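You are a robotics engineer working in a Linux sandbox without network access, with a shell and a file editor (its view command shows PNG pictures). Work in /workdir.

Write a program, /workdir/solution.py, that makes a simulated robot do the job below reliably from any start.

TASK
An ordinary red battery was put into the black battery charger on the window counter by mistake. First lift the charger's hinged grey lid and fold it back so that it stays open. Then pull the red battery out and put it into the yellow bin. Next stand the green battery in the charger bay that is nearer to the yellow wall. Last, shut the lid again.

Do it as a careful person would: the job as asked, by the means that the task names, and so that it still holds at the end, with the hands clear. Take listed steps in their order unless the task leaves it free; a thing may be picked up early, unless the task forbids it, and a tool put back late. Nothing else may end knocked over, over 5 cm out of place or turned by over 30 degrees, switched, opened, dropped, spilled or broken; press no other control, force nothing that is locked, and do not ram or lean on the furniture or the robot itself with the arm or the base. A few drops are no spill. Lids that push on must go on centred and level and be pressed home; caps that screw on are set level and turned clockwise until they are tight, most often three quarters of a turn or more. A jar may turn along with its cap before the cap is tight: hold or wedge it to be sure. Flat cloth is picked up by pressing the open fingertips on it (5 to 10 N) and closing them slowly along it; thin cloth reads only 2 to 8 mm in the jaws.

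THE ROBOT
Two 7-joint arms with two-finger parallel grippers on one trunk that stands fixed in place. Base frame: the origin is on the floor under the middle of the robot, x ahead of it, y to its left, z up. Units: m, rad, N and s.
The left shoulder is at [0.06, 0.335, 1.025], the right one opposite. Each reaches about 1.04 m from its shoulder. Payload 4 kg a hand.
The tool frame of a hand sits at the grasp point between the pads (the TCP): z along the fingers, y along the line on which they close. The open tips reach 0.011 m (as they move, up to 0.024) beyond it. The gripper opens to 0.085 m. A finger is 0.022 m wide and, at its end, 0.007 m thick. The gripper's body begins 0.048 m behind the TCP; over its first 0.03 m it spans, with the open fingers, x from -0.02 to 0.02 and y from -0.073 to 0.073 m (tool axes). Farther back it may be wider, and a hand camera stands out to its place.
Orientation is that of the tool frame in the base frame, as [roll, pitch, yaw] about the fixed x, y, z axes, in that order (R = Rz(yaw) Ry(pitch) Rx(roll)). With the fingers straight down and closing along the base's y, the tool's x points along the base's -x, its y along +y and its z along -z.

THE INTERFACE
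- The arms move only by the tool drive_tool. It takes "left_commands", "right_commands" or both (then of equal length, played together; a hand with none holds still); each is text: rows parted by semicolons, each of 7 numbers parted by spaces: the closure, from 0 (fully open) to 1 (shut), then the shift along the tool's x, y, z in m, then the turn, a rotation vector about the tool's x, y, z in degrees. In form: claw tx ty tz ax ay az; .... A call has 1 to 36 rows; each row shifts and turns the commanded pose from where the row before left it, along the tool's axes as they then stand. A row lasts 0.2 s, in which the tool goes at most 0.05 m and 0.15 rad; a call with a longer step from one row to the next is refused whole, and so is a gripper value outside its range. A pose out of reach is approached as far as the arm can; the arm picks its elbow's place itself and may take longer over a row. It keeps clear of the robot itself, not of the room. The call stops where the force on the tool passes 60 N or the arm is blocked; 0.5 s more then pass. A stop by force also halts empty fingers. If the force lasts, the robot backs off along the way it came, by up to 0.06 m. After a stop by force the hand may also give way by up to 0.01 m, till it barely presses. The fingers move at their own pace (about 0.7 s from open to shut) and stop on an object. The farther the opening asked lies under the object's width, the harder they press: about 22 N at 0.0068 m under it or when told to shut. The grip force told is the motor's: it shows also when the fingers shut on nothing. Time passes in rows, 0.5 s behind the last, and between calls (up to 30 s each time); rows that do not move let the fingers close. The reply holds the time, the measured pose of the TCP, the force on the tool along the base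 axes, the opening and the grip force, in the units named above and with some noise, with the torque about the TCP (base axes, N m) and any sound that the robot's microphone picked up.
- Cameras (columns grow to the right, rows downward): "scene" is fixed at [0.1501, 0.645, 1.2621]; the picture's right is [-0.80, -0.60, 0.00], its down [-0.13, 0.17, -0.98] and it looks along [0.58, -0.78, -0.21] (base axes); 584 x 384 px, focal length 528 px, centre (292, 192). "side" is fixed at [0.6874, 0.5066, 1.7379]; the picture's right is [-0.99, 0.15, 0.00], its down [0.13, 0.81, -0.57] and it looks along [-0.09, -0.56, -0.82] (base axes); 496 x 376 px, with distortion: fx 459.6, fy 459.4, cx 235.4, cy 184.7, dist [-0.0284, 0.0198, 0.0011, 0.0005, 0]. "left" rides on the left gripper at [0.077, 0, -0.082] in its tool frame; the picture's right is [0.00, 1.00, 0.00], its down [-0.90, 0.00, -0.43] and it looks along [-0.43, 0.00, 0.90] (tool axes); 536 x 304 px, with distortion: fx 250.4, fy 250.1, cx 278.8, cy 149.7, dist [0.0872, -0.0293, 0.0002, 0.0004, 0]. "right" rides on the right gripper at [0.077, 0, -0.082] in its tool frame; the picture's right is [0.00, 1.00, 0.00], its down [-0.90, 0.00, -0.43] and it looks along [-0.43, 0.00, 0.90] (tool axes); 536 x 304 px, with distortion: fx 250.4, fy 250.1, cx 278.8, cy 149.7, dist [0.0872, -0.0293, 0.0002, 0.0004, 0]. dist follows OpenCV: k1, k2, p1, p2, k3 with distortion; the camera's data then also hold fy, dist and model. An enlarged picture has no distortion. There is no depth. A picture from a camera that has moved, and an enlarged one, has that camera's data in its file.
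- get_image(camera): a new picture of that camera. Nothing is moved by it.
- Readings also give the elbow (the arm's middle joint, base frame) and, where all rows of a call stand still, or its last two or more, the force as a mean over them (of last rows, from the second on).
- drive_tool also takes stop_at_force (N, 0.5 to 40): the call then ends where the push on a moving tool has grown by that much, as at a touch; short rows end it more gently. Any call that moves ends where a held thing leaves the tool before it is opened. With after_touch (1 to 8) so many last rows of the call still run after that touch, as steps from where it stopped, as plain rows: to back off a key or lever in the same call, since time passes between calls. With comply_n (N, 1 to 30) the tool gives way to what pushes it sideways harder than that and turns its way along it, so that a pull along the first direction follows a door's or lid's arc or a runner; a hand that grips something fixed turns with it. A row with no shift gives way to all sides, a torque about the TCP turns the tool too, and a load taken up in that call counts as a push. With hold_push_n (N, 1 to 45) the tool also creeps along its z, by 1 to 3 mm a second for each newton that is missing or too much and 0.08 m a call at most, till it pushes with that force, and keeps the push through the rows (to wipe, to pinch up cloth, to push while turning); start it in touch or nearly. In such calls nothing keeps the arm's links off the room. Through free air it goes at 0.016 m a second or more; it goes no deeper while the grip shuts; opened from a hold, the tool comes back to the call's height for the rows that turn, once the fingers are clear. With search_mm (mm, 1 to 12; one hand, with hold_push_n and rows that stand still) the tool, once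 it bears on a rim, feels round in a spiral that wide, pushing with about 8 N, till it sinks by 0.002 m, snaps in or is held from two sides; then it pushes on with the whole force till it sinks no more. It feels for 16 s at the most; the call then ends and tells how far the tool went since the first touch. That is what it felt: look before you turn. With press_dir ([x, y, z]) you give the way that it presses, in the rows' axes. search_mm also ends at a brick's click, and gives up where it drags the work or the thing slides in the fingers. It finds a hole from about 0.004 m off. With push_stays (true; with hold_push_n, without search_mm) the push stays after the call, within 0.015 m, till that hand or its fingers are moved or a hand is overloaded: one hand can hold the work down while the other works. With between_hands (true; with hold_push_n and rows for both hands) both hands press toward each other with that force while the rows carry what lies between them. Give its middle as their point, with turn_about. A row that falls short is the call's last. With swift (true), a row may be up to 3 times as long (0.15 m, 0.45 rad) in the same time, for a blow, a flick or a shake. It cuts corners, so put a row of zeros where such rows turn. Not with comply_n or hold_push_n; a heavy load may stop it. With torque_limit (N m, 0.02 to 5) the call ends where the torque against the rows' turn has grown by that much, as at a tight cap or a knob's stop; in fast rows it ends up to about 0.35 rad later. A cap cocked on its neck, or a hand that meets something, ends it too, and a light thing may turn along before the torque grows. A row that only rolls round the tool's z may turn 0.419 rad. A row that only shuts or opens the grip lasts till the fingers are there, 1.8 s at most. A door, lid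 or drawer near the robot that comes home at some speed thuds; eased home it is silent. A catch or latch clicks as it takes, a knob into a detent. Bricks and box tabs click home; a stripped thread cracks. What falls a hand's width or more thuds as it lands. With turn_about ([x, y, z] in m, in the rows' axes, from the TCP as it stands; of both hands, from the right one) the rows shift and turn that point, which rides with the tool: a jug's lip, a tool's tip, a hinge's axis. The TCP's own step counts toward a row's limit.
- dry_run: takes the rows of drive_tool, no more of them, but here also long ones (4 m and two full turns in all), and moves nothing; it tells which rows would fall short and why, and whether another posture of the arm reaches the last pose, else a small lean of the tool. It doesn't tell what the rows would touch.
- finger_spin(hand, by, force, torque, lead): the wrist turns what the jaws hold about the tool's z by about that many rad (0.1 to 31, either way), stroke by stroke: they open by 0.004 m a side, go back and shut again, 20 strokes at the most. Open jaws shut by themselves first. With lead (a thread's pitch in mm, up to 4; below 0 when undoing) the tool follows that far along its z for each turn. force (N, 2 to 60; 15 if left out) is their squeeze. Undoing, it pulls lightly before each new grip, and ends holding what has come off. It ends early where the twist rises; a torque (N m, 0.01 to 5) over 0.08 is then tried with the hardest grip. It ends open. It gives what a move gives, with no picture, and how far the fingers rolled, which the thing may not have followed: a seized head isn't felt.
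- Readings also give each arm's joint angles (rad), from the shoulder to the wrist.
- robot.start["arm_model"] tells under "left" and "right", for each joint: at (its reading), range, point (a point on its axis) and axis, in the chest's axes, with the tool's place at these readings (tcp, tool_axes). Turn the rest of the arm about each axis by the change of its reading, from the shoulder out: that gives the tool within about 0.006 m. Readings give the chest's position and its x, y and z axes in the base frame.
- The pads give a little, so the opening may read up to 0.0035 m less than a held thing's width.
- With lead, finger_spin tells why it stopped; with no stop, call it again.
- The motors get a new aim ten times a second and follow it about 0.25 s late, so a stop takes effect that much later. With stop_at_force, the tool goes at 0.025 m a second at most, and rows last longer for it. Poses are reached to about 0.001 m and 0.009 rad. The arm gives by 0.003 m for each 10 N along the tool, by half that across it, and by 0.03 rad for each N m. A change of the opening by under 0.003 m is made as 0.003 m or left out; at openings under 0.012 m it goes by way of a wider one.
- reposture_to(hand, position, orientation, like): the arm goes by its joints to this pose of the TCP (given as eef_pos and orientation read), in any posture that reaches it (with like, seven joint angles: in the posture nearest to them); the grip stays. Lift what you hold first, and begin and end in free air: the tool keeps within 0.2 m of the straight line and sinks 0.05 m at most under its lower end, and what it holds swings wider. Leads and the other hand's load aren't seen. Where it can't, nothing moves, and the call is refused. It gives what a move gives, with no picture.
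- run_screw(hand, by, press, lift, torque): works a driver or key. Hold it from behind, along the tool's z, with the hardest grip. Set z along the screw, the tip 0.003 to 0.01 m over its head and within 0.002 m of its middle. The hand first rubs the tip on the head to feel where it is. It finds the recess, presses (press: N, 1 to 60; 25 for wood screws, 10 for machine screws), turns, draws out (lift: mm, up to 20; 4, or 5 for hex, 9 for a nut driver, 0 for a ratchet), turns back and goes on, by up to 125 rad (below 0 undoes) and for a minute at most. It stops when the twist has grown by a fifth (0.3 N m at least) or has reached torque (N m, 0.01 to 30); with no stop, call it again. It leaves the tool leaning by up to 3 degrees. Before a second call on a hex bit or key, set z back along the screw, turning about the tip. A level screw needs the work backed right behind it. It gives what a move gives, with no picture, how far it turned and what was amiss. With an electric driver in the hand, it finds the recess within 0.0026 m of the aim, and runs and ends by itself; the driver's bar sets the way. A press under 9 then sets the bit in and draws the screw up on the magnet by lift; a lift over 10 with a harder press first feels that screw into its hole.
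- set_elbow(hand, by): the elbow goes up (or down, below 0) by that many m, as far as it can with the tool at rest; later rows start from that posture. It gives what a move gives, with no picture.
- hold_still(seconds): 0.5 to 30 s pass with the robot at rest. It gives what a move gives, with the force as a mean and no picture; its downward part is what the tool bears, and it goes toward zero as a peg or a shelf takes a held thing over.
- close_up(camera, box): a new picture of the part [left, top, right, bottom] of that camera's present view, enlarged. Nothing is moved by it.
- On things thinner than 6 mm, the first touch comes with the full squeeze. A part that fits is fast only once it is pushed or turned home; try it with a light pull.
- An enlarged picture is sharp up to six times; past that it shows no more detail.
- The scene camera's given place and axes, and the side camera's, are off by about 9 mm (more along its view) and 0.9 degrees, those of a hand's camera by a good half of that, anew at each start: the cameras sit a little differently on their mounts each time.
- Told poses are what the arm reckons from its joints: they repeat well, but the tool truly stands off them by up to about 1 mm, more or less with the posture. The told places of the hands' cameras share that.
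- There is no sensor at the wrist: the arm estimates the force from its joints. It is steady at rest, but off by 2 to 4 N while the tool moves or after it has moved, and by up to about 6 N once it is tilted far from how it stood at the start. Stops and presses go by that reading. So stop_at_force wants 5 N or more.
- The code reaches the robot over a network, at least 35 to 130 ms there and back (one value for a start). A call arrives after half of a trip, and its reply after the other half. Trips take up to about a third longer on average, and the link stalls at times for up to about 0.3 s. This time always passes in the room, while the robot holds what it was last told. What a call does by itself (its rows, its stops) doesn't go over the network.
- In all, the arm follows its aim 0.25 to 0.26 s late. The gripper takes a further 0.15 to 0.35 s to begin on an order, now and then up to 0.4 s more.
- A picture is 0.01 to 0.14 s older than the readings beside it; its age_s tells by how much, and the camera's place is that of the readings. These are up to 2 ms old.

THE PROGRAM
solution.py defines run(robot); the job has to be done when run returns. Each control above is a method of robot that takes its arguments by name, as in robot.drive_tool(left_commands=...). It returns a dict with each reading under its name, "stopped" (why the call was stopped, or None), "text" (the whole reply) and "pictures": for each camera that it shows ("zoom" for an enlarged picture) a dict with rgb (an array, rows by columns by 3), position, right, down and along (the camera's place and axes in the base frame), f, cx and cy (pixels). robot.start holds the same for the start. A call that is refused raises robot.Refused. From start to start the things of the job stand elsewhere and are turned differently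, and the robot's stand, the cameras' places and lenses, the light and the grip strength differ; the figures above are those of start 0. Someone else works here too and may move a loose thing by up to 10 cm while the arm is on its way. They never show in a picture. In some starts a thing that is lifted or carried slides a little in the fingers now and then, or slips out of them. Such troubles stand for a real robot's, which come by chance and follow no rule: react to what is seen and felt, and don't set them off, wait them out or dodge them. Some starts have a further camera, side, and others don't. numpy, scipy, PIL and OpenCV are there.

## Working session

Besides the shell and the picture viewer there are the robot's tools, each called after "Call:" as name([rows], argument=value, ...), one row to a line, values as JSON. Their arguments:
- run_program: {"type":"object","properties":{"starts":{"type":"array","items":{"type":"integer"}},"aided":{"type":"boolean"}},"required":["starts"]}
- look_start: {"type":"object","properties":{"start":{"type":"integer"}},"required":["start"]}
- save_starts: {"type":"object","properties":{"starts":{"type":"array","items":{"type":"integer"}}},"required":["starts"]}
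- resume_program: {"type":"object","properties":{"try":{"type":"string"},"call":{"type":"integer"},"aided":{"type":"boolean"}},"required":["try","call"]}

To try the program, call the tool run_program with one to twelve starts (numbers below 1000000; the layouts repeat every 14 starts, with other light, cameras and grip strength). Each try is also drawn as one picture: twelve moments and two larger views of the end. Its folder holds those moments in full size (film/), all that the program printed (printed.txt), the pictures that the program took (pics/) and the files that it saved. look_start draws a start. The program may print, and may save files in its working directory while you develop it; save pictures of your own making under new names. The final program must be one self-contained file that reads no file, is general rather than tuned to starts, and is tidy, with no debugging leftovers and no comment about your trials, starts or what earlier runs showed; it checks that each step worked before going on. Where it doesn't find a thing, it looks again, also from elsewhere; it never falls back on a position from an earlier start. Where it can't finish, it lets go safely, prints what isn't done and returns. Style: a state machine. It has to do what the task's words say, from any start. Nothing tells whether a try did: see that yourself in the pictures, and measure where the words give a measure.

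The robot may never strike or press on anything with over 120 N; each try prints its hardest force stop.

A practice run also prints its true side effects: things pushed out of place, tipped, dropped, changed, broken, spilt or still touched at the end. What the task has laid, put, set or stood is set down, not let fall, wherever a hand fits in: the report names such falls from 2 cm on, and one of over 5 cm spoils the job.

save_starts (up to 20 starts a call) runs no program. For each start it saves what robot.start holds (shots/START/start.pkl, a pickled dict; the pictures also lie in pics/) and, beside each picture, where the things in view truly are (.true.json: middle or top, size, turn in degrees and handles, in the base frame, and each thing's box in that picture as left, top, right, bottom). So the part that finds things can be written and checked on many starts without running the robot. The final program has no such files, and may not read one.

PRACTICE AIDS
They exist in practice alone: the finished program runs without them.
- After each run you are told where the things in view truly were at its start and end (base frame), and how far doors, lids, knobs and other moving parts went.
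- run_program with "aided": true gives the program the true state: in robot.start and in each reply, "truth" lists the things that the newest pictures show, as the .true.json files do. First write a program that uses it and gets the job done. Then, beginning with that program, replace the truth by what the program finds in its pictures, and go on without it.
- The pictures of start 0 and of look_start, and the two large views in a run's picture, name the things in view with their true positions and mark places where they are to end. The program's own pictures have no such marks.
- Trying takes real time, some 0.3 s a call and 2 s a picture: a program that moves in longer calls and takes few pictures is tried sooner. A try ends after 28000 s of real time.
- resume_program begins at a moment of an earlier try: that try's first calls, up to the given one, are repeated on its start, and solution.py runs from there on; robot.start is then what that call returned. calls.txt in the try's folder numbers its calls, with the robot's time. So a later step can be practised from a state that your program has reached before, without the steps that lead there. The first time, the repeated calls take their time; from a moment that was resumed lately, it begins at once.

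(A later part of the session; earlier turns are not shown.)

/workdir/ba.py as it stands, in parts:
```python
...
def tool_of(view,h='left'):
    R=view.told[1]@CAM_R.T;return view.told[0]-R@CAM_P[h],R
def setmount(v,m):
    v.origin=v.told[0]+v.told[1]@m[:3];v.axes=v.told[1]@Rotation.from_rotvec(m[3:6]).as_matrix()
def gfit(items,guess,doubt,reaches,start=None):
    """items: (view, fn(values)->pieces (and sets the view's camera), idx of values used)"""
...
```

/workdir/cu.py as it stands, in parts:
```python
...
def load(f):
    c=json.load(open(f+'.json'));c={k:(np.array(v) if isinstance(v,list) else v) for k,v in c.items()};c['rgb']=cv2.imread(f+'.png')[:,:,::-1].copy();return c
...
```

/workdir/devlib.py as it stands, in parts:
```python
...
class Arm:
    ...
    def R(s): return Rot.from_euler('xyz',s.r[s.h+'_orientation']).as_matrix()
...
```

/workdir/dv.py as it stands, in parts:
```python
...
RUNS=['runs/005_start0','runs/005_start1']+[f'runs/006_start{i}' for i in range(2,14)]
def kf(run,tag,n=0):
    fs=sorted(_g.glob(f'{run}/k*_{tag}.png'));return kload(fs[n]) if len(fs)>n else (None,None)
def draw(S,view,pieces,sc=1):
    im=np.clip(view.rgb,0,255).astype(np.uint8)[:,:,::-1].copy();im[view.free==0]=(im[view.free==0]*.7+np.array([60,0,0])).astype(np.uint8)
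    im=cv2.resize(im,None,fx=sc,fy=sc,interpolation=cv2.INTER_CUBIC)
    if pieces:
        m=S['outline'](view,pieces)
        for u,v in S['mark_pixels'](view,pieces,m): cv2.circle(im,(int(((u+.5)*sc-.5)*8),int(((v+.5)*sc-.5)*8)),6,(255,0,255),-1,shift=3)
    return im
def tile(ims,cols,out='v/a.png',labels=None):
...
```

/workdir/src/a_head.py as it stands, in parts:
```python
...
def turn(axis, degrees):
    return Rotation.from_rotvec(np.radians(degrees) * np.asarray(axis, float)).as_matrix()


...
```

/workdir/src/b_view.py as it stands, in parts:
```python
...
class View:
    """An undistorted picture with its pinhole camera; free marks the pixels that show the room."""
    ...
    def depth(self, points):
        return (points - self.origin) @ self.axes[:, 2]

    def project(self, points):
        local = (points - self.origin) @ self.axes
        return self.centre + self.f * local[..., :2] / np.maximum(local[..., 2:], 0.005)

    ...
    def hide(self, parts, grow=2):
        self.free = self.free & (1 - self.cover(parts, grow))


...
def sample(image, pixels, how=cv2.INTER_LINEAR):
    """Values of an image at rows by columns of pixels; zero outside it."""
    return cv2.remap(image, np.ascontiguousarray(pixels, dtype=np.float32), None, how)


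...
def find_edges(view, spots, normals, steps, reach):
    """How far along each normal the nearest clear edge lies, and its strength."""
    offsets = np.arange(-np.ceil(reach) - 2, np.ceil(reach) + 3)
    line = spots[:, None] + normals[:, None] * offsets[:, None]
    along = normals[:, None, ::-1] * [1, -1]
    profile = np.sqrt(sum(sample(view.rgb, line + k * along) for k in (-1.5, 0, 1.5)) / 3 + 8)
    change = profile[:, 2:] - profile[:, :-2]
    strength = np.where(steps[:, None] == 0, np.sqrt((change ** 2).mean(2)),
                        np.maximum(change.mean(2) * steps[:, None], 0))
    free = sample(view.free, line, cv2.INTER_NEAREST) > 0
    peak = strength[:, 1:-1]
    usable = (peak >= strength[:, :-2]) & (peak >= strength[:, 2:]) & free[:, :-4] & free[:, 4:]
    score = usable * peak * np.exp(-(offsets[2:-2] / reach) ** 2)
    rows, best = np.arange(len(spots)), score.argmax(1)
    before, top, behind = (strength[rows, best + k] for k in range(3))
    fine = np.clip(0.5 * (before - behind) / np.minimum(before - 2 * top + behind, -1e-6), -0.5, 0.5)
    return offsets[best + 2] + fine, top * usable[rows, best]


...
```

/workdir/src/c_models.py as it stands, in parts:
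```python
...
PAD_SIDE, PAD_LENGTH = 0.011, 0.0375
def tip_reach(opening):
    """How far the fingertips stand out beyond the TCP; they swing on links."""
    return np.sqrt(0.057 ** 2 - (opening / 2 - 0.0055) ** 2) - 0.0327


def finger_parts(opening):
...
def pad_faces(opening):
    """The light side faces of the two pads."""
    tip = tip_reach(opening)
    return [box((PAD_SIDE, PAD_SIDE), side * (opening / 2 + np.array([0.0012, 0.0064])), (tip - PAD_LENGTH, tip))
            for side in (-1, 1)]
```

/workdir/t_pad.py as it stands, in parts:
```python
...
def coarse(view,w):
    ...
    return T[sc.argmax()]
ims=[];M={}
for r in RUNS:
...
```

View /workdir/v/a.png

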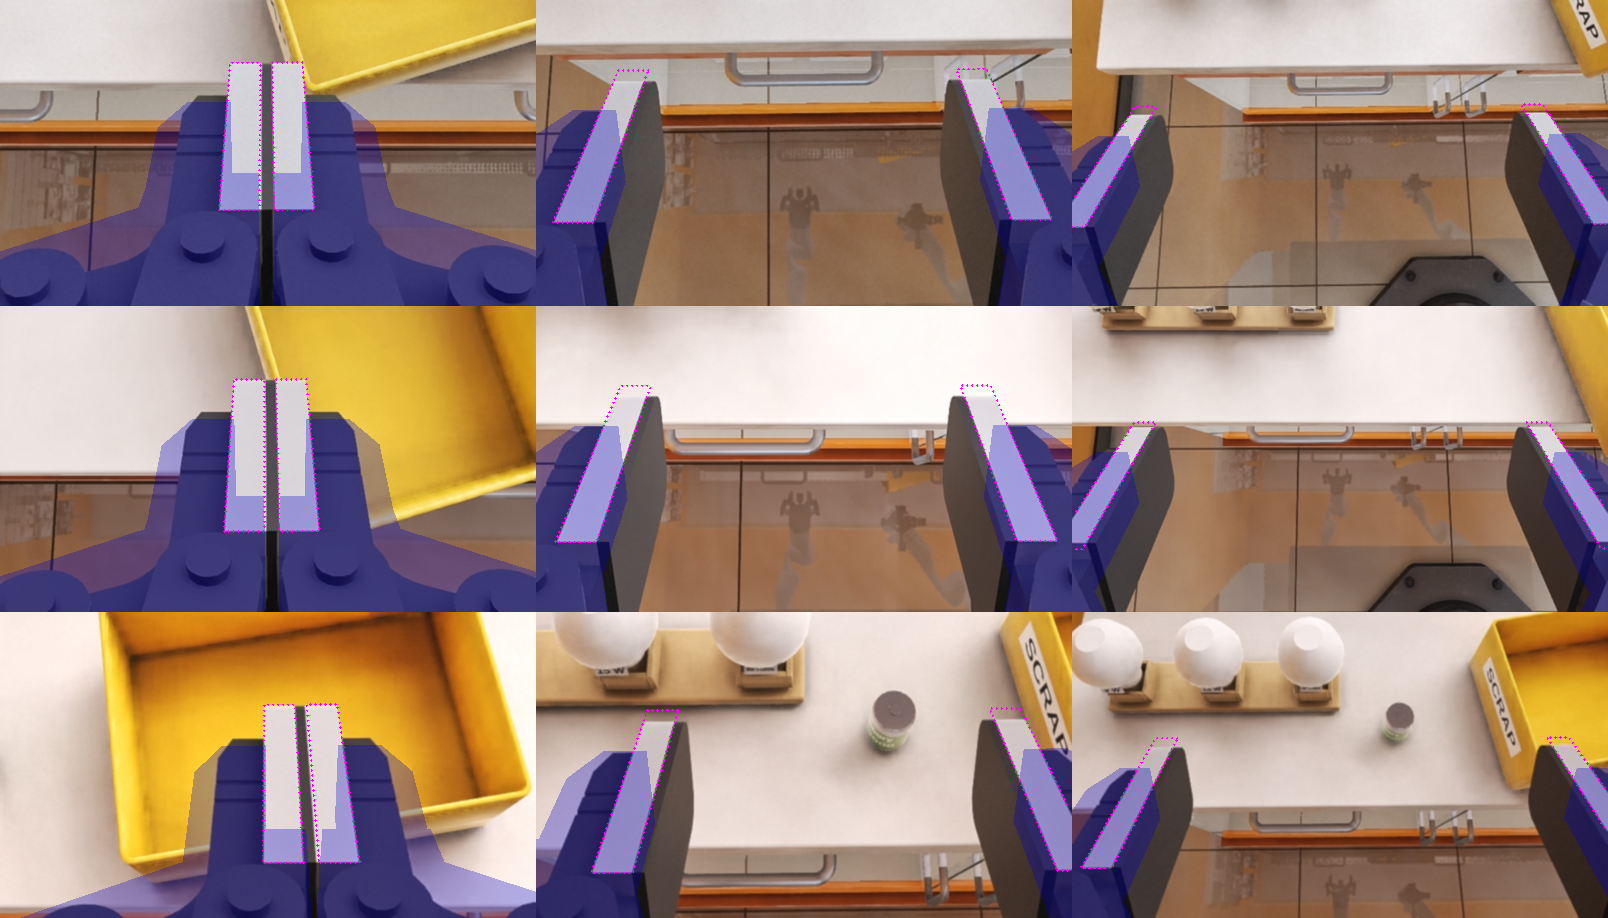

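```bash
cd /workdir && cat > t_ba.py <<'E'
from ba import *
import time
M=pickle.load(open('m0.pkl','rb'))
names='padlen pady0 pady1 padz padx  bx0 bx1 by bz0 bz1 br  wx0 wx1 wy wz wr  lx0 lx1 ly lz0 lz1 lr  tx ty tz0 tz1'.split()
g0=dict(padlen=.035,pady0=.0012,pady1=.0064,padz=0,padx=.011,bx0=-.06,bx1=.06,by=.07,bz0=.002,bz1=.035,br=.005,wx0=.043,wx1=.057,wy=.068,wz=.088,wr=.002,lx0=-.09,lx1=0,ly=.067,lz0=-.008,lz1=0,lr=.002,tx=-.108,ty=.025,tz0=-.008,tz1=0)
guess=[g0[n] for n in names];doubt=[.002]*len(names);doubt[3]=.0015;doubt[4]=.0002;start=list(guess);NS=len(names)
def add(g,d,s=None):
    i=len(guess);guess.extend(g);doubt.extend(d);start.extend(g if s is None else s);return list(range(i,len(guess)))
def charger(x,c,yaw,ang):
    D=dict(zip(names,x));R=turn(Z,yaw);L=turn(Y,ang);H=np.array([.055,0,.097])
    P=[box((D['bx0'],D['bx1']),(-D['by'],D['by']),(D['bz0'],D['bz1']),D['br']),box((D['wx0'],D['wx1']),(-D['wy'],D['wy']),(.033,D['wz']),D['wr']),
       box((D['lx0'],D['lx1']),(-D['ly'],D['ly']),(D['lz0'],D['lz1']),D['lr'])@L.T+H,box((D['tx'],-.088),(-D['ty'],D['ty']),(D['tz0'],D['tz1']),D['lr'])@L.T+H]
    P=[q@R.T+c for q in P]
    return [Piece(P[0],1,(1,2,3)),Piece(P[1],1,(0,2,3)),Piece(P[2],0,(3,) if ang<20 else (0,1,3)),Piece(P[3],0,(2,))]
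items=[];lab=[];MI={}
for r in RUNS:
    m=M[r][1][:6].copy();m[3:]=0;m[1]-=.0005;mi=add([0]*6,[.004,.004,.006,.006,.006,.006],m);MI[r]=mi
    fi=add([0],[.0001])
    for tag,w in(('padsshut',0.),('pads50',.05),('padsopen',.0853)):
        d,c=kf(r,tag);v=View(c);p,R=tool_of(v);oi=add([0],[.0007],[{0:-.0005,.05:.0005}.get(w,0)])
        def fn(x,v=v,p=p,R=R,w=w,mi=mi,oi=oi):
            setmount(v,x[mi]);ww=w+x[oi[0]];tip=tip_reach(w)+x[3]
            return [Piece(box((x[4],x[4]),s*(ww/2+x[1:3]),(tip-.0375,tip-.0375+x[0]))@R.T+p,0) for s in(-1,1)]
        items.append((v,fn,[0,1,2,3,4]+mi+oi));lab.append((r,tag))
    ci=None
    for tag,n,w in(('survey',0,.085),('survey',1,0),('lidfar',0,0),('lidfarz',0,0),('lidnear',0,0),('lidnearz',0,0),('opened',0,0),('red',0,.05),('redz',0,.05),('survey',2,.05),('survey',3,.05),('bay',0,.026),('bayz',0,.026),('stoodz',0,.045),('lidopen',0,0)):
        d,c=kf(r,tag,n)
        if d is None: continue
        T=d['all'];v=View(c);setmount(v,m);p,R=tool_of(v);v.hide([q@R.T+p for q in finger_parts(w)],int(.002*v.f/.1))
        if w==.026: v.hide([box((-.015,.03),(-.015,.015),(-.02,.045))@R.T+p])
        cc=np.array(T['battery charger']['centre'])*[1,1,0]+[0,0,.88];yaw=T['battery charger']['yaw']+90;ang=T['battery charger lid']['now']
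        if not(tag.endswith('z') and tag!='stoodz'): vi=add([0,0,0],[.0008]*3)
        def fn(x,v=v,cc=cc,yaw=yaw,ang=ang,mi=mi,vi=vi):
            setmount(v,x[mi]);return charger(x,cc+x[vi],yaw,ang)
        items.append((v,fn,list(range(5,NS))+mi+vi));lab.append((r,tag,vi))
t=time.time()
x,sd,res=gfit(items,guess,doubt,[.004,.003,.002,.001,.0006,.0004],start);print(time.time()-t)
print({n:round(v*1000,2) for n,v in zip(names,x)})
for r in RUNS: print(r[-7:],np.round(x[MI[r]][:3]*1000,1),np.round(np.degrees(x[MI[r]][3:]),2),np.round([res[k] for k,l in enumerate(lab) if l[0]==r],1))
for tag in 'survey lidfar lidnear opened red bay stoodz lidopen'.split():
    a=np.array([x[l[2]] for l in lab if l[1]==tag])*1000;print(tag,a.mean(0).round(2),a.std(0).round(2))
pickle.dump({r:x[MI[r]] for r in RUNS},open('m1.pkl','wb'))
ks=[k for k,l in enumerate(lab) if l[0]==RUNS[3] and l[1] in('pads50','lidfar','lidnearz','opened','red','redz','bayz','lidopen')]+[k for k,l in enumerate(lab) if l[0]==RUNS[3] and l[1]=='survey'][2:3]
tile([draw(S,items[k][0],items[k][1](x)) for k in ks],3)
E
python t_ba.py
```

```text
Traceback (most recent call last):
  File "/workdir/t_ba.py", line 31, in <module>
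    cc=np.array(T['battery charger']['centre'])*[1,1,0]+[0,0,.88];yaw=T['battery charger']['yaw']+90;ang=T['battery charger lid']['now']
                ~^^^^^^^^^^^^^^^^^^^
KeyError: 'battery charger'
```

View /workdir/v/a.png

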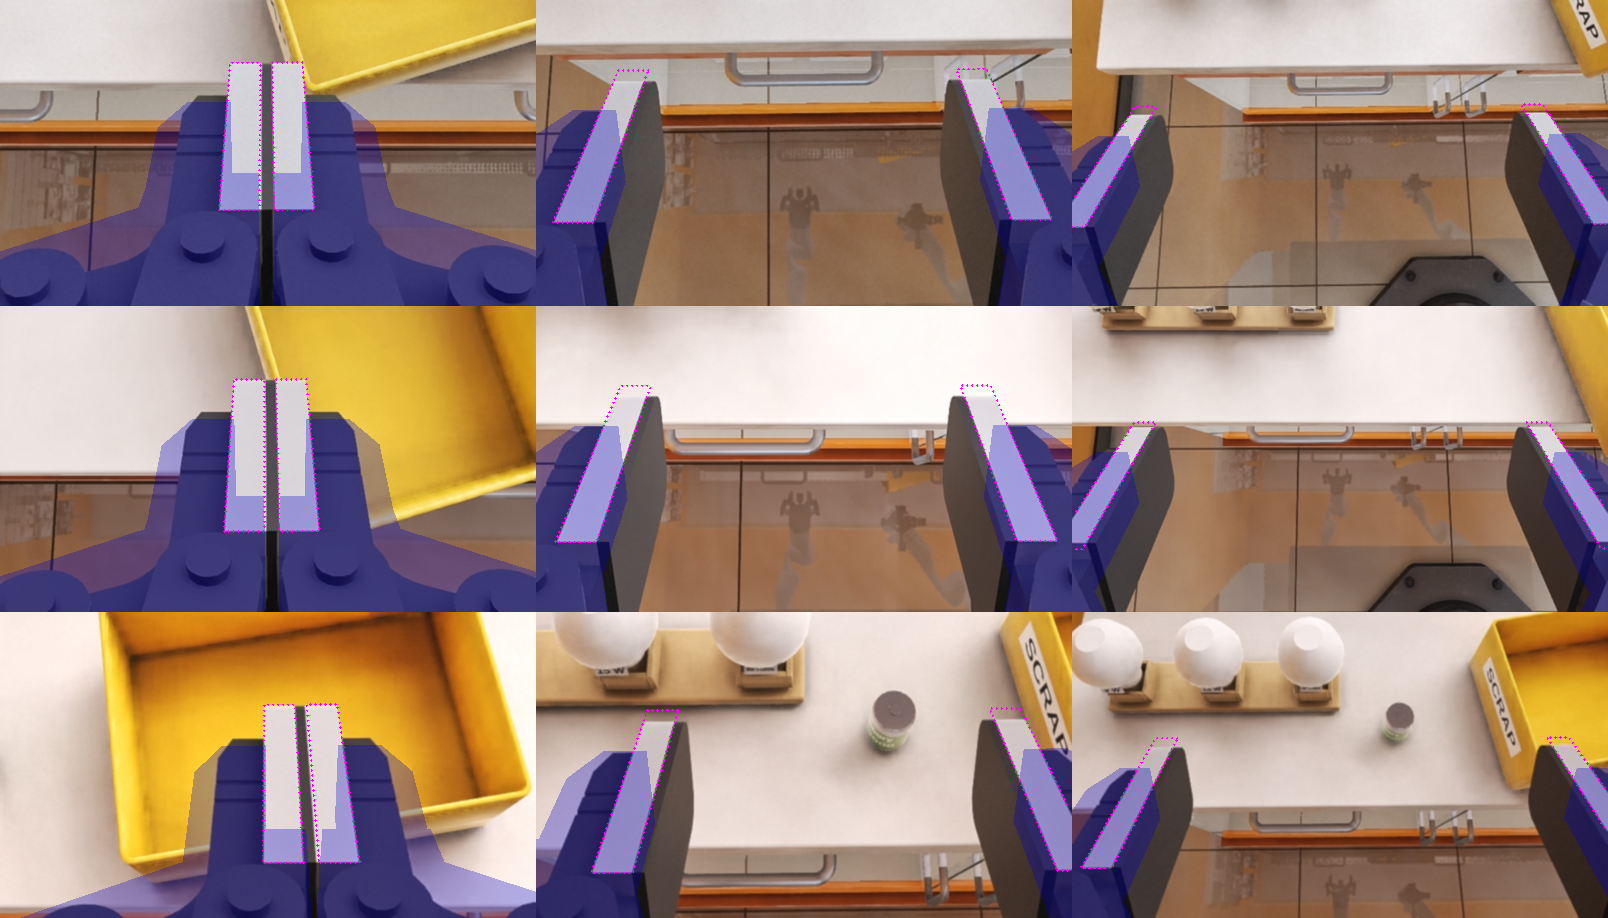

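```bash
cd /workdir && sed -i "s/T=d\['all'\];v=View(c);setmount/T={**kf(r,'red')[0]['all'],**d['all']};v=View(c);setmount/" t_ba.py && python t_ba.py
```

```text
21.560360193252563
{'padlen': np.float64(33.76), 'pady0': np.float64(1.04), 'pady1': np.float64(6.08), 'padz': np.float64(0.48), 'padx': np.float64(11.61), 'bx0': np.float64(-57.84), 'bx1': np.float64(58.51), 'by': np.float64(68.88), 'bz0': np.float64(4.22), 'bz1': np.float64(34.84), 'br': np.float64(4.41), 'wx0': np.float64(44.34), 'wx1': np.float64(60.02), 'wy': np.float64(69.67), 'wz': np.float64(89.32), 'wr': np.float64(4.56), 'lx0': np.float64(-95.42), 'lx1': np.float64(0.4), 'ly': np.float64(69.52), 'lz0': np.float64(-6.89), 'lz1': np.float64(0.62), 'lr': np.float64(3.82), 'tx': np.float64(-113.4), 'ty': np.float64(25.23), 'tz0': np.float64(-7.01), 'tz1': np.float64(0.44)}
_start0 [-0.7  2.6 -9.3] [-0.27  0.14  0.34] [0.3 0.1 0.2 0.5 0.3 0.4 0.1 0.3 0.2 0.3 1.6 0.2 0.6 0.7 0.2 0.1 0.2 0.4]
_start1 [-2.2  0.5 -8.3] [-0.52  0.54 -0.04] [0.2 0.1 0.1 0.5 0.3 0.4 0.1 0.3 0.2 0.2 0.2 0.1 0.6 0.3 1.1 0.1 0.1 0.5]
_start2 [-5.3 -1.  -7.4] [ 0.14 -0.16  0.48] [0.3 0.1 0.3 0.3 0.5 0.2 0.2 0.3 0.2 0.2 0.3 0.1 0.6 0.6 0.5 0.1 0.1 0.2]
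_start3 [-1.5  0.4  4.3] [0.13 0.24 0.1 ] [0.3 0.2 0.2 0.6 0.2 0.4 0.1 0.3 0.2 0.2 0.2 0.1 0.3 0.5 0.3 0.1 0.1 0.2]
_start4 [0.7 4.4 2.2] [-0.22  0.04 -0.3 ] [0.2 0.1 0.1 0.3 0.2 0.4 0.1 0.3 0.2 0.3 0.2 0.1 0.5 0.4 0.3 0.1 0.1 0.2]
_start5 [-5.7 -3.5  2. ] [-0.19 -0.13 -0.  ] [0.2 0.1 0.1 0.3 0.4 0.2 0.2 0.2 0.3 0.1 0.3 0.1 0.6 0.5 0.2 0.1 0.1 0.1]
_start6 [ 1.8  4.3 -1.1] [ 0.31  0.49 -0.25] [0.2 0.1 0.1 0.3 0.3 0.5 0.1 0.4 0.2 0.4 0.2 0.1 0.3 0.5 0.3 0.1 0.1 0.3]
_start7 [-0.7  3.6  3.1] [-0.07 -0.31 -0.44] [0.4 0.3 0.1 0.5 0.3 0.6 0.2 0.6 0.3 0.2 0.5 0.1 0.5 0.5 0.3 0.1 0.1 0.2]
_start8 [ 0.8  1.  -4. ] [-0.07  0.3   0.17] [0.2 0.1 0.1 0.4 0.2 0.4 0.1 0.4 0.2 0.5 0.2 0.1 0.2 0.4 0.2 0.1 0.1 0.3]
_start9 [-4.7  2.4  5.7] [0.62 0.07 0.14] [0.3 0.1 0.1 0.4 0.2 1.  0.2 0.5 0.3 0.3 0.9 0.1 0.3 0.4 1.2 0.2 0.1 0.2]
start10 [ 1.7 -4.9  7. ] [-0.46 -0.26 -0.72] [0.4 0.3 0.2 0.5 0.2 0.5 0.2 0.4 0.2 0.2 0.4 0.2 0.3 0.5]
start11 [ 2.7 -2.1 -6.2] [-0.31  0.04 -0.24] [0.3 0.2 0.3 0.4 0.4 0.6 0.2 0.5 0.1 0.2 0.2 0.1 0.6 0.6 0.3 0.1 0.1 0.3]
start12 [ 1.6  2.  -5. ] [0.15 0.53 0.17] [0.5 0.3 0.3 0.6 0.4 0.5 0.3 0.5 0.2 0.5 0.4 0.1 0.6 0.8 0.3 0.1 0.1 0.3]
start13 [4.  2.6 2.5] [-0.39  0.44  0.6 ] [0.8 0.3 0.4 0.4 0.3 0.6 0.2 0.5 0.2 0.4 0.5 0.1 0.9 0.6 0.4 0.1 0.1 0.4]
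survey [ 0.04  0.11 -0.06] [0.1  0.24 0.13]
lidfar [-0.11 -0.01  0.48] [0.26 0.34 0.32]
lidnear [-0.18 -0.03 -0.17] [0.37 0.51 0.5 ]
opened [ 0.09  0.16 -0.27] [0.2  0.49 0.27]
red [-0.08  0.1  -0.16] [0.29 0.5  0.29]
bay [-0.12  0.09  0.07] [0.25 0.33 0.44]
stoodz [-0.23  0.09 -0.13] [0.3  0.34 0.59]
lidopen [ 0.17  0.1  -0.12] [0.29 0.28 0.24]
```

View /workdir/v/a.png

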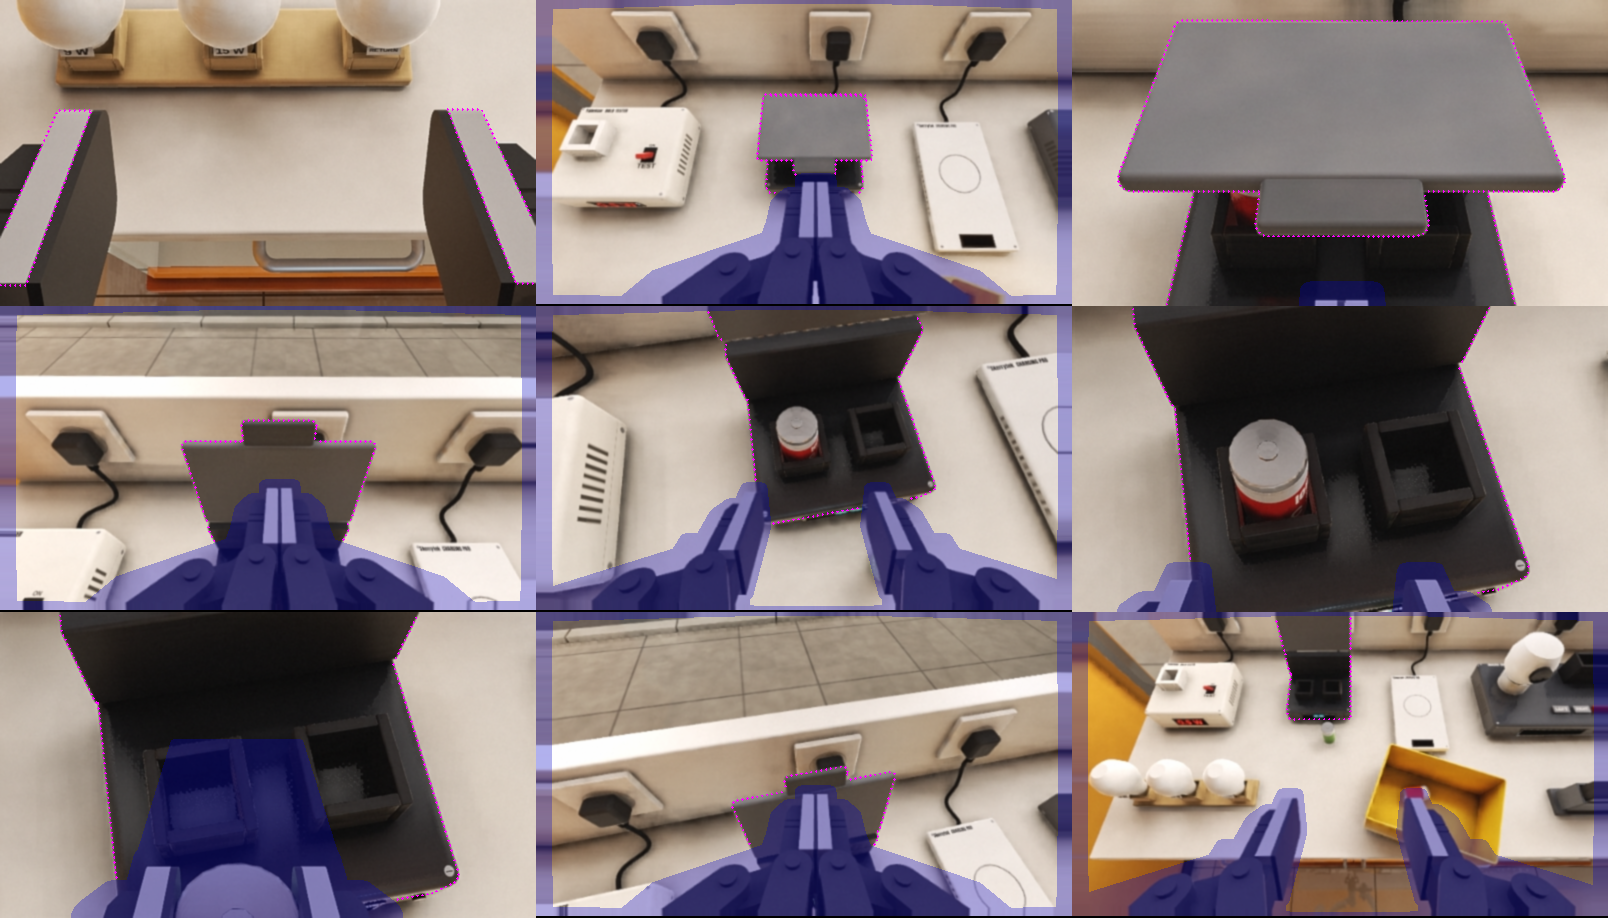

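```bash
cd /workdir && python - <<'E'
s=open('src/b_view.py').read()
s=s.replace("""    profile = np.sqrt(sum(sample(view.rgb, line + k * along) for k in (-1.5, 0, 1.5)) / 3 + 8)
    change = profile[:, 2:] - profile[:, :-2]
""","""    profile = sum(sample(view.rgb, line + k * along) for k in (-1.5, 0, 1.5)) / 3
    change = (profile[:, 2:] - profile[:, :-2]) / (2 * np.sqrt(profile.mean((1, 2), keepdims=True) + 8))
""")
open('src/b_view.py','w').write(s)
s=open('t_ba.py').read()
s=s.replace("padlen=.035","padlen=.034").replace("lx0=-.09,","lx0=-.095,").replace("ly=.067","ly=.07").replace("tx=-.108","tx=-.113").replace("wx0=.043,wx1=.057,wy=.068","wx0=.044,wx1=.06,wy=.07").replace("wr=.002","wr=.004").replace("lr=.002","lr=.003").replace("-.088)","-.093)")
s=s.replace("round(v*1000,2)","round(float(v)*1000,2)").replace("[.004,.003,.002,.001,.0006,.0004]","[.004,.002,.001,.0006,.0004,.0004,.0004]")
open('t_ba.py','w').write(s)
E
python t_ba.py
```

```text
24.128777503967285
{'padlen': 33.7, 'pady0': 1.06, 'pady1': 6.05, 'padz': 0.36, 'padx': 11.61, 'bx0': -58.12, 'bx1': 59.23, 'by': 69.04, 'bz0': 4.04, 'bz1': 34.77, 'br': 4.55, 'wx0': 44.42, 'wx1': 60.56, 'wy': 69.81, 'wz': 88.96, 'wr': 4.31, 'lx0': -95.48, 'lx1': 0.27, 'ly': 69.62, 'lz0': -7.15, 'lz1': 0.57, 'lr': 3.91, 'tx': -113.53, 'ty': 25.15, 'tz0': -7.03, 'tz1': 0.36}
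_start0 [-0.7  2.6 -9.4] [-0.29  0.15  0.34] [0.3 0.1 0.2 0.5 0.4 0.5 0.1 0.3 0.1 0.3 1.5 0.2 0.5 0.5 0.1 0.1 0.2 0.4]
_start1 [-2.2  0.5 -8.4] [-0.54  0.55 -0.04] [0.2 0.1 0.1 0.5 0.4 0.3 0.1 0.3 0.2 0.2 0.2 0.1 0.6 0.2 1.1 0.1 0.1 0.3]
_start2 [-5.3 -1.  -7.5] [ 0.12 -0.15  0.49] [0.3 0.1 0.3 0.3 0.5 0.2 0.2 0.3 0.2 0.2 0.3 0.1 0.5 0.5 0.5 0.1 0.1 0.2]
_start3 [-1.5  0.5  4.2] [0.11 0.24 0.1 ] [0.3 0.2 0.2 0.7 0.2 0.5 0.1 0.3 0.3 0.1 0.2 0.1 0.2 0.3 0.2 0.1 0.  0.2]
_start4 [0.7 4.4 2.1] [-0.24  0.04 -0.3 ] [0.2 0.1 0.1 0.3 0.2 0.4 0.1 0.3 0.2 0.2 0.2 0.1 0.4 0.2 0.2 0.1 0.1 0.2]
_start5 [-5.7 -3.4  2. ] [-0.19 -0.13  0.  ] [0.2 0.1 0.1 0.4 0.5 0.2 0.2 0.2 0.3 0.1 0.2 0.1 0.4 0.3 0.2 0.1 0.1 0.1]
_start6 [ 1.8  4.3 -1.2] [ 0.29  0.49 -0.26] [0.2 0.1 0.1 0.5 0.3 0.4 0.1 0.4 0.2 0.4 0.1 0.2 0.2 0.3 0.3 0.1 0.1 0.3]
_start7 [-0.7  3.7  3. ] [-0.07 -0.3  -0.44] [0.3 0.2 0.1 0.4 0.4 0.5 0.2 0.4 0.3 0.2 0.3 0.1 0.5 0.3 0.2 0.1 0.1 0.2]
_start8 [ 0.8  1.  -4.1] [-0.08  0.3   0.18] [0.2 0.1 0.1 0.5 0.2 0.3 0.1 0.3 0.2 0.4 0.2 0.1 0.1 0.3 0.1 0.1 0.1 0.3]
_start9 [-4.7  2.5  5.5] [0.59 0.08 0.13] [0.3 0.1 0.1 0.4 0.2 1.  0.1 0.5 0.3 0.4 0.9 0.1 0.3 0.4 1.3 0.2 0.1 0.2]
start10 [ 1.7 -4.9  7. ] [-0.46 -0.26 -0.75] [0.3 0.2 0.2 0.5 0.2 0.5 0.2 0.3 0.2 0.2 0.2 0.1 0.2 0.3]
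start11 [ 2.7 -2.  -6.3] [-0.33  0.04 -0.24] [0.3 0.1 0.2 0.5 0.4 0.6 0.2 0.4 0.1 0.2 0.2 0.1 0.6 0.4 0.2 0.1 0.1 0.3]
start12 [ 1.6  2.1 -5. ] [0.13 0.53 0.17] [0.3 0.3 0.2 0.7 0.3 0.6 0.3 0.5 0.2 0.4 0.2 0.1 0.4 0.6 0.2 0.1 0.1 0.3]
start13 [4.  2.7 2.4] [-0.4   0.42  0.6 ] [0.7 0.3 0.4 0.5 0.3 0.6 0.2 0.4 0.2 0.4 0.3 0.1 0.7 0.5 0.2 0.1 0.1 0.5]
survey [ 0.03  0.12 -0.05] [0.11 0.26 0.13]
lidfar [-0.04 -0.01  0.42] [0.26 0.35 0.32]
lidnear [-0.16 -0.02 -0.15] [0.37 0.51 0.51]
opened [ 0.07  0.17 -0.25] [0.18 0.52 0.27]
red [-0.11  0.08 -0.13] [0.25 0.52 0.29]
bay [-0.14  0.08  0.07] [0.25 0.35 0.43]
stoodz [-0.19  0.08 -0.14] [0.31 0.35 0.59]
lidopen [ 0.14  0.11 -0.13] [0.3  0.3  0.24]
```

```bash
cd /workdir && python - <<'E'
s=open('src/c_models.py').read()
s=s.replace("""    return [box((PAD_SIDE, PAD_SIDE), side * (opening / 2 + np.array([0.0012, 0.0064])), (tip - PAD_LENGTH, tip))
            for side in (-1, 1)]""","""    return [box((0.0116, 0.0116), side * (opening / 2 + np.array([0.00106, 0.00605])), (tip - 0.0371, tip - 0.0034))
            for side in (-1, 1)]""")
open('src/c_models.py','w').write(s)
s=open('t_pad.py').read()
s=s[:s.index('ims=[];M={}')]+'''
M=pickle.load(open('m1.pkl','rb'));E={}
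for r in RUNS:
    its=[]
    for k,(tag,w) in enumerate((('padsshut',0.),('pads50',.05),('padsopen',.0853))):
        d,c=kf(r,tag);v=View(c);p,R=tool_of(v)
        if k==1: t=coarse(v,w)
        def fn(x,v=v,p=p,R=R,w=w,k=k):
            setmount(v,x);return [Piece(f@R.T+p,0) for f in pad_faces(w+x[6+k])]
        its.append((v,fn,range(9)))
    for use in((1,),(0,1),(0,1,2)):
        x,sd,res=gfit([its[u] for u in use],[0]*6+[-.0004,.0003,0],[.005,.005,.007,.006,.006,.006,.0005,.0005,.0005],[.0015,.001,.0005,.0003,.0002,.0002],start=[*t,0,0,0,-.0004,.0003,0])
        e=[]
        for P in([0,.02,.105],[0,.04,.17],[0,0,.3]):
            f=lambda m:Rotation.from_rotvec(m[3:6]).apply(P)+m[:3]
            e+=list((f(x)-f(M[r]))*1000)
        E.setdefault(use,[]).append([*e,*np.degrees(x[3:6]-M[r][3:]),*x[6:]*1000])
for u in E: print(u,np.round(np.mean(E[u],0),2),'\\n     ',np.round(np.std(E[u],0),2),'\\n     ',np.round(np.abs(E[u]).max(0),2))
'''
open('t_pad.py','w').write(s)
E
python t_pad.py; grep -h " grip " runs/006_start[2-5]/log.txt | cut -c1-160 | grep -o "o 0.[0-9]*" | tr '\n' ' '
```

```text
(1,) [-0.    0.37 -0.14 -0.06  0.17 -0.08 -0.2  -0.23 -0.2   0.18 -0.06 -0.01 -0.4   0.51  0.  ] 
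      [0.07 0.6  1.43 0.13 0.57 1.43 0.46 0.72 1.43 0.18 0.12 0.19 0.   0.17 0.  ] 
      [0.2  2.5  5.08 0.26 2.11 4.95 0.91 1.32 5.19 0.43 0.22 0.57 0.4  0.88 0.  ]
(0, 1) [ 0.    0.29  0.01 -0.06  0.12  0.07 -0.19 -0.24 -0.04  0.16 -0.06  0.   -0.87  0.52  0.  ] 
      [0.08 0.67 1.7  0.12 0.64 1.69 0.39 0.79 1.71 0.19 0.1  0.25 0.1  0.17 0.  ] 
      [0.23 2.69 5.9  0.28 2.3  5.78 0.86 1.5  6.02 0.37 0.21 0.67 0.96 0.75 0.  ]
(0, 1, 2) [-0.01  0.29 -0.06 -0.04  0.14 -0.01 -0.16 -0.15 -0.1   0.13 -0.04 -0.03 -0.89  0.55 -0.27] 
      [0.07 0.62 1.65 0.12 0.6  1.64 0.41 0.74 1.67 0.18 0.1  0.18 0.08 0.13 0.18] 
      [0.22 2.49 5.88 0.31 2.15 5.77 0.91 1.45 5.98 0.4  0.23 0.54 0.96 0.72 0.62]
o 0.0504 o 0.0255 o 0.0504 o 0.026 o 0.0451 o 0.0499 o 0.0504 o 0.0253 o 0.0499 o 0.0259 o 0.0456 o 0.0504 o 0.0505 o 0.0255 o 0.0499 o 0.0252 o 0.0452 o 0.0496 o 0.0504 o 0.0256 o 0.0504 o 0.0259 o 0.0446 o 0.05 
```

```bash
cd /workdir && cat >> t_pad.py <<'E'
print(np.round(E[(1,)],2)[:,[3,4,5,9,10,11,13]])
E
python t_pad.py | tail -14
sed -e "s/fi=add(\[0\],\[.0001\])/fi=add([0],[.02]);MI[r]=mi+fi;mi=mi+fi/" -e "s/m1.pkl/m2.pkl/" t_ba.py > t_ba2.py
python - <<'E'
s=open('/workdir/t_ba2.py').read()
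s=s.replace("import time","import time\n_sm=setmount\ndef setmount(v,m):\n    _sm(v,m)\n    if not hasattr(v,'f0'): v.f0=v.f\n    if len(m)>6: v.f=v.f0*(1+m[6])")
s=s.replace("np.round(np.degrees(x[MI[r]][3:]),2),np.round([res[k] for k,l in enumerate(lab) if l[0]==r],1))","np.round(np.degrees(x[MI[r]][3:6]),2),round(x[MI[r]][6]*100,2))")
open('/workdir/t_ba2.py','w').write(s)
E
python t_ba2.py | head -16
```

```text
[[ 0.1   0.03  0.71  0.2   0.08 -0.08  0.48]
 [-0.23 -0.33  0.22  0.43 -0.22  0.06  0.61]
 [ 0.11  0.11  0.1   0.05  0.1  -0.18  0.44]
 [-0.16 -0.07  0.06  0.19 -0.15 -0.1   0.72]
 [-0.11 -0.07  0.13  0.2  -0.09 -0.02  0.6 ]
 [ 0.    0.1   0.19  0.16 -0.02 -0.04  0.54]
 [-0.23  0.34  0.09 -0.11 -0.17  0.11  0.64]
 [ 0.02  0.04  0.52  0.17  0.03 -0.03  0.36]
 [-0.02 -0.17 -0.25  0.19 -0.04 -0.09  0.63]
 [-0.12  0.44 -0.57 -0.25 -0.13 -0.23  0.88]
 [ 0.17  2.11 -4.95  0.35  0.15  0.57  0.4 ]
 [ 0.01 -0.12  0.61  0.34  0.03 -0.02  0.28]
 [-0.18  0.06  0.6   0.18 -0.15  0.08  0.32]
 [-0.26 -0.06  1.41  0.41 -0.21 -0.24  0.31]]
25.027635097503662
{'padlen': 33.64, 'pady0': 1.05, 'pady1': 6.04, 'padz': 0.59, 'padx': 11.59, 'bx0': -58.17, 'bx1': 59.2, 'by': 69.13, 'bz0': 4.09, 'bz1': 34.65, 'br': 4.64, 'wx0': 44.6, 'wx1': 60.75, 'wy': 69.85, 'wz': 88.74, 'wr': 4.16, 'lx0': -95.51, 'lx1': 0.36, 'ly': 69.63, 'lz0': -7.16, 'lz1': 0.6, 'lr': 4.04, 'tx': -113.66, 'ty': 25.23, 'tz0': -6.88, 'tz1': 0.27}
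_start0 [-0.8  2.5 -8.6] [-0.33  0.15  0.35] -0.41
_start1 [-2.2  0.4 -8.2] [-0.56  0.54 -0.04] -0.08
_start2 [-5.3 -1.1 -6.9] [ 0.09 -0.15  0.49] -0.31
_start3 [-1.5  0.4  5. ] [0.08 0.23 0.09] -0.4
_start4 [0.7 4.3 2.2] [-0.25  0.03 -0.3 ] -0.03
_start5 [-5.7 -3.5  2.4] [-0.22 -0.13  0.  ] -0.22
_start6 [ 1.8  4.2 -1.2] [ 0.28  0.49 -0.25] 0.04
_start7 [-0.7  3.6  3.6] [-0.11 -0.29 -0.44] -0.29
_start8 [ 0.8  0.9 -4.2] [-0.09  0.3   0.18] 0.08
_start9 [-4.7  2.4  6. ] [0.57 0.08 0.14] -0.21
start10 [ 1.7 -4.9  6.8] [-0.46 -0.26 -0.75] 0.07
start11 [ 2.7 -2.1 -5.7] [-0.36  0.04 -0.24] -0.28
start12 [ 1.6  2.  -4.3] [0.1  0.53 0.17] -0.34
start13 [4.  2.7 3.9] [-0.47  0.43  0.59] -0.82
```

```bash
cd /workdir && ls runs/005_start0 | grep png | tail -9 | tr '\n' ' '; cat > t1.py <<'E'
from ba import *
M=pickle.load(open('m1.pkl','rb'))
ims=[]
def crop(r,t,name,n=0,half=.04):
    d,c=kf(r,t,n);v=View(c,M[r] if not t.startswith('right') else np.zeros(6));P=np.array(d['all'][name]['centre']);u=v.project(P);h=half*v.f/v.depth(P)
    A=np.array([[130/h,0,130-u[0]*130/h],[0,130/h,130-u[1]*130/h]])
    return cv2.warpAffine(np.clip(v.rgb,0,255).astype(np.uint8)[:,:,::-1],A,(260,260),flags=cv2.INTER_CUBIC)
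G='rechargeable battery'
for i in(1,2,3,7,8,9): ims.append(crop(RUNS[i],'rightz',G))
for i in(3,4,5,7,8,11): ims.append(crop(RUNS[i],'binned','battery'))
for i in(1,2,3,7,8,9): ims.append(crop(RUNS[i],'greenfar',G))
for i in(1,2,3,7,8,9): ims.append(crop(RUNS[i],'survey',G,2))
tile(ims,6)
E
python t1.py
```

```text
k38_in.png k39_stood.png k40_stoodz.png k41_rightstood.png k42_lidopen.png k43_half.png k44_shut.png k45_shutz.png k46_end.png 
```

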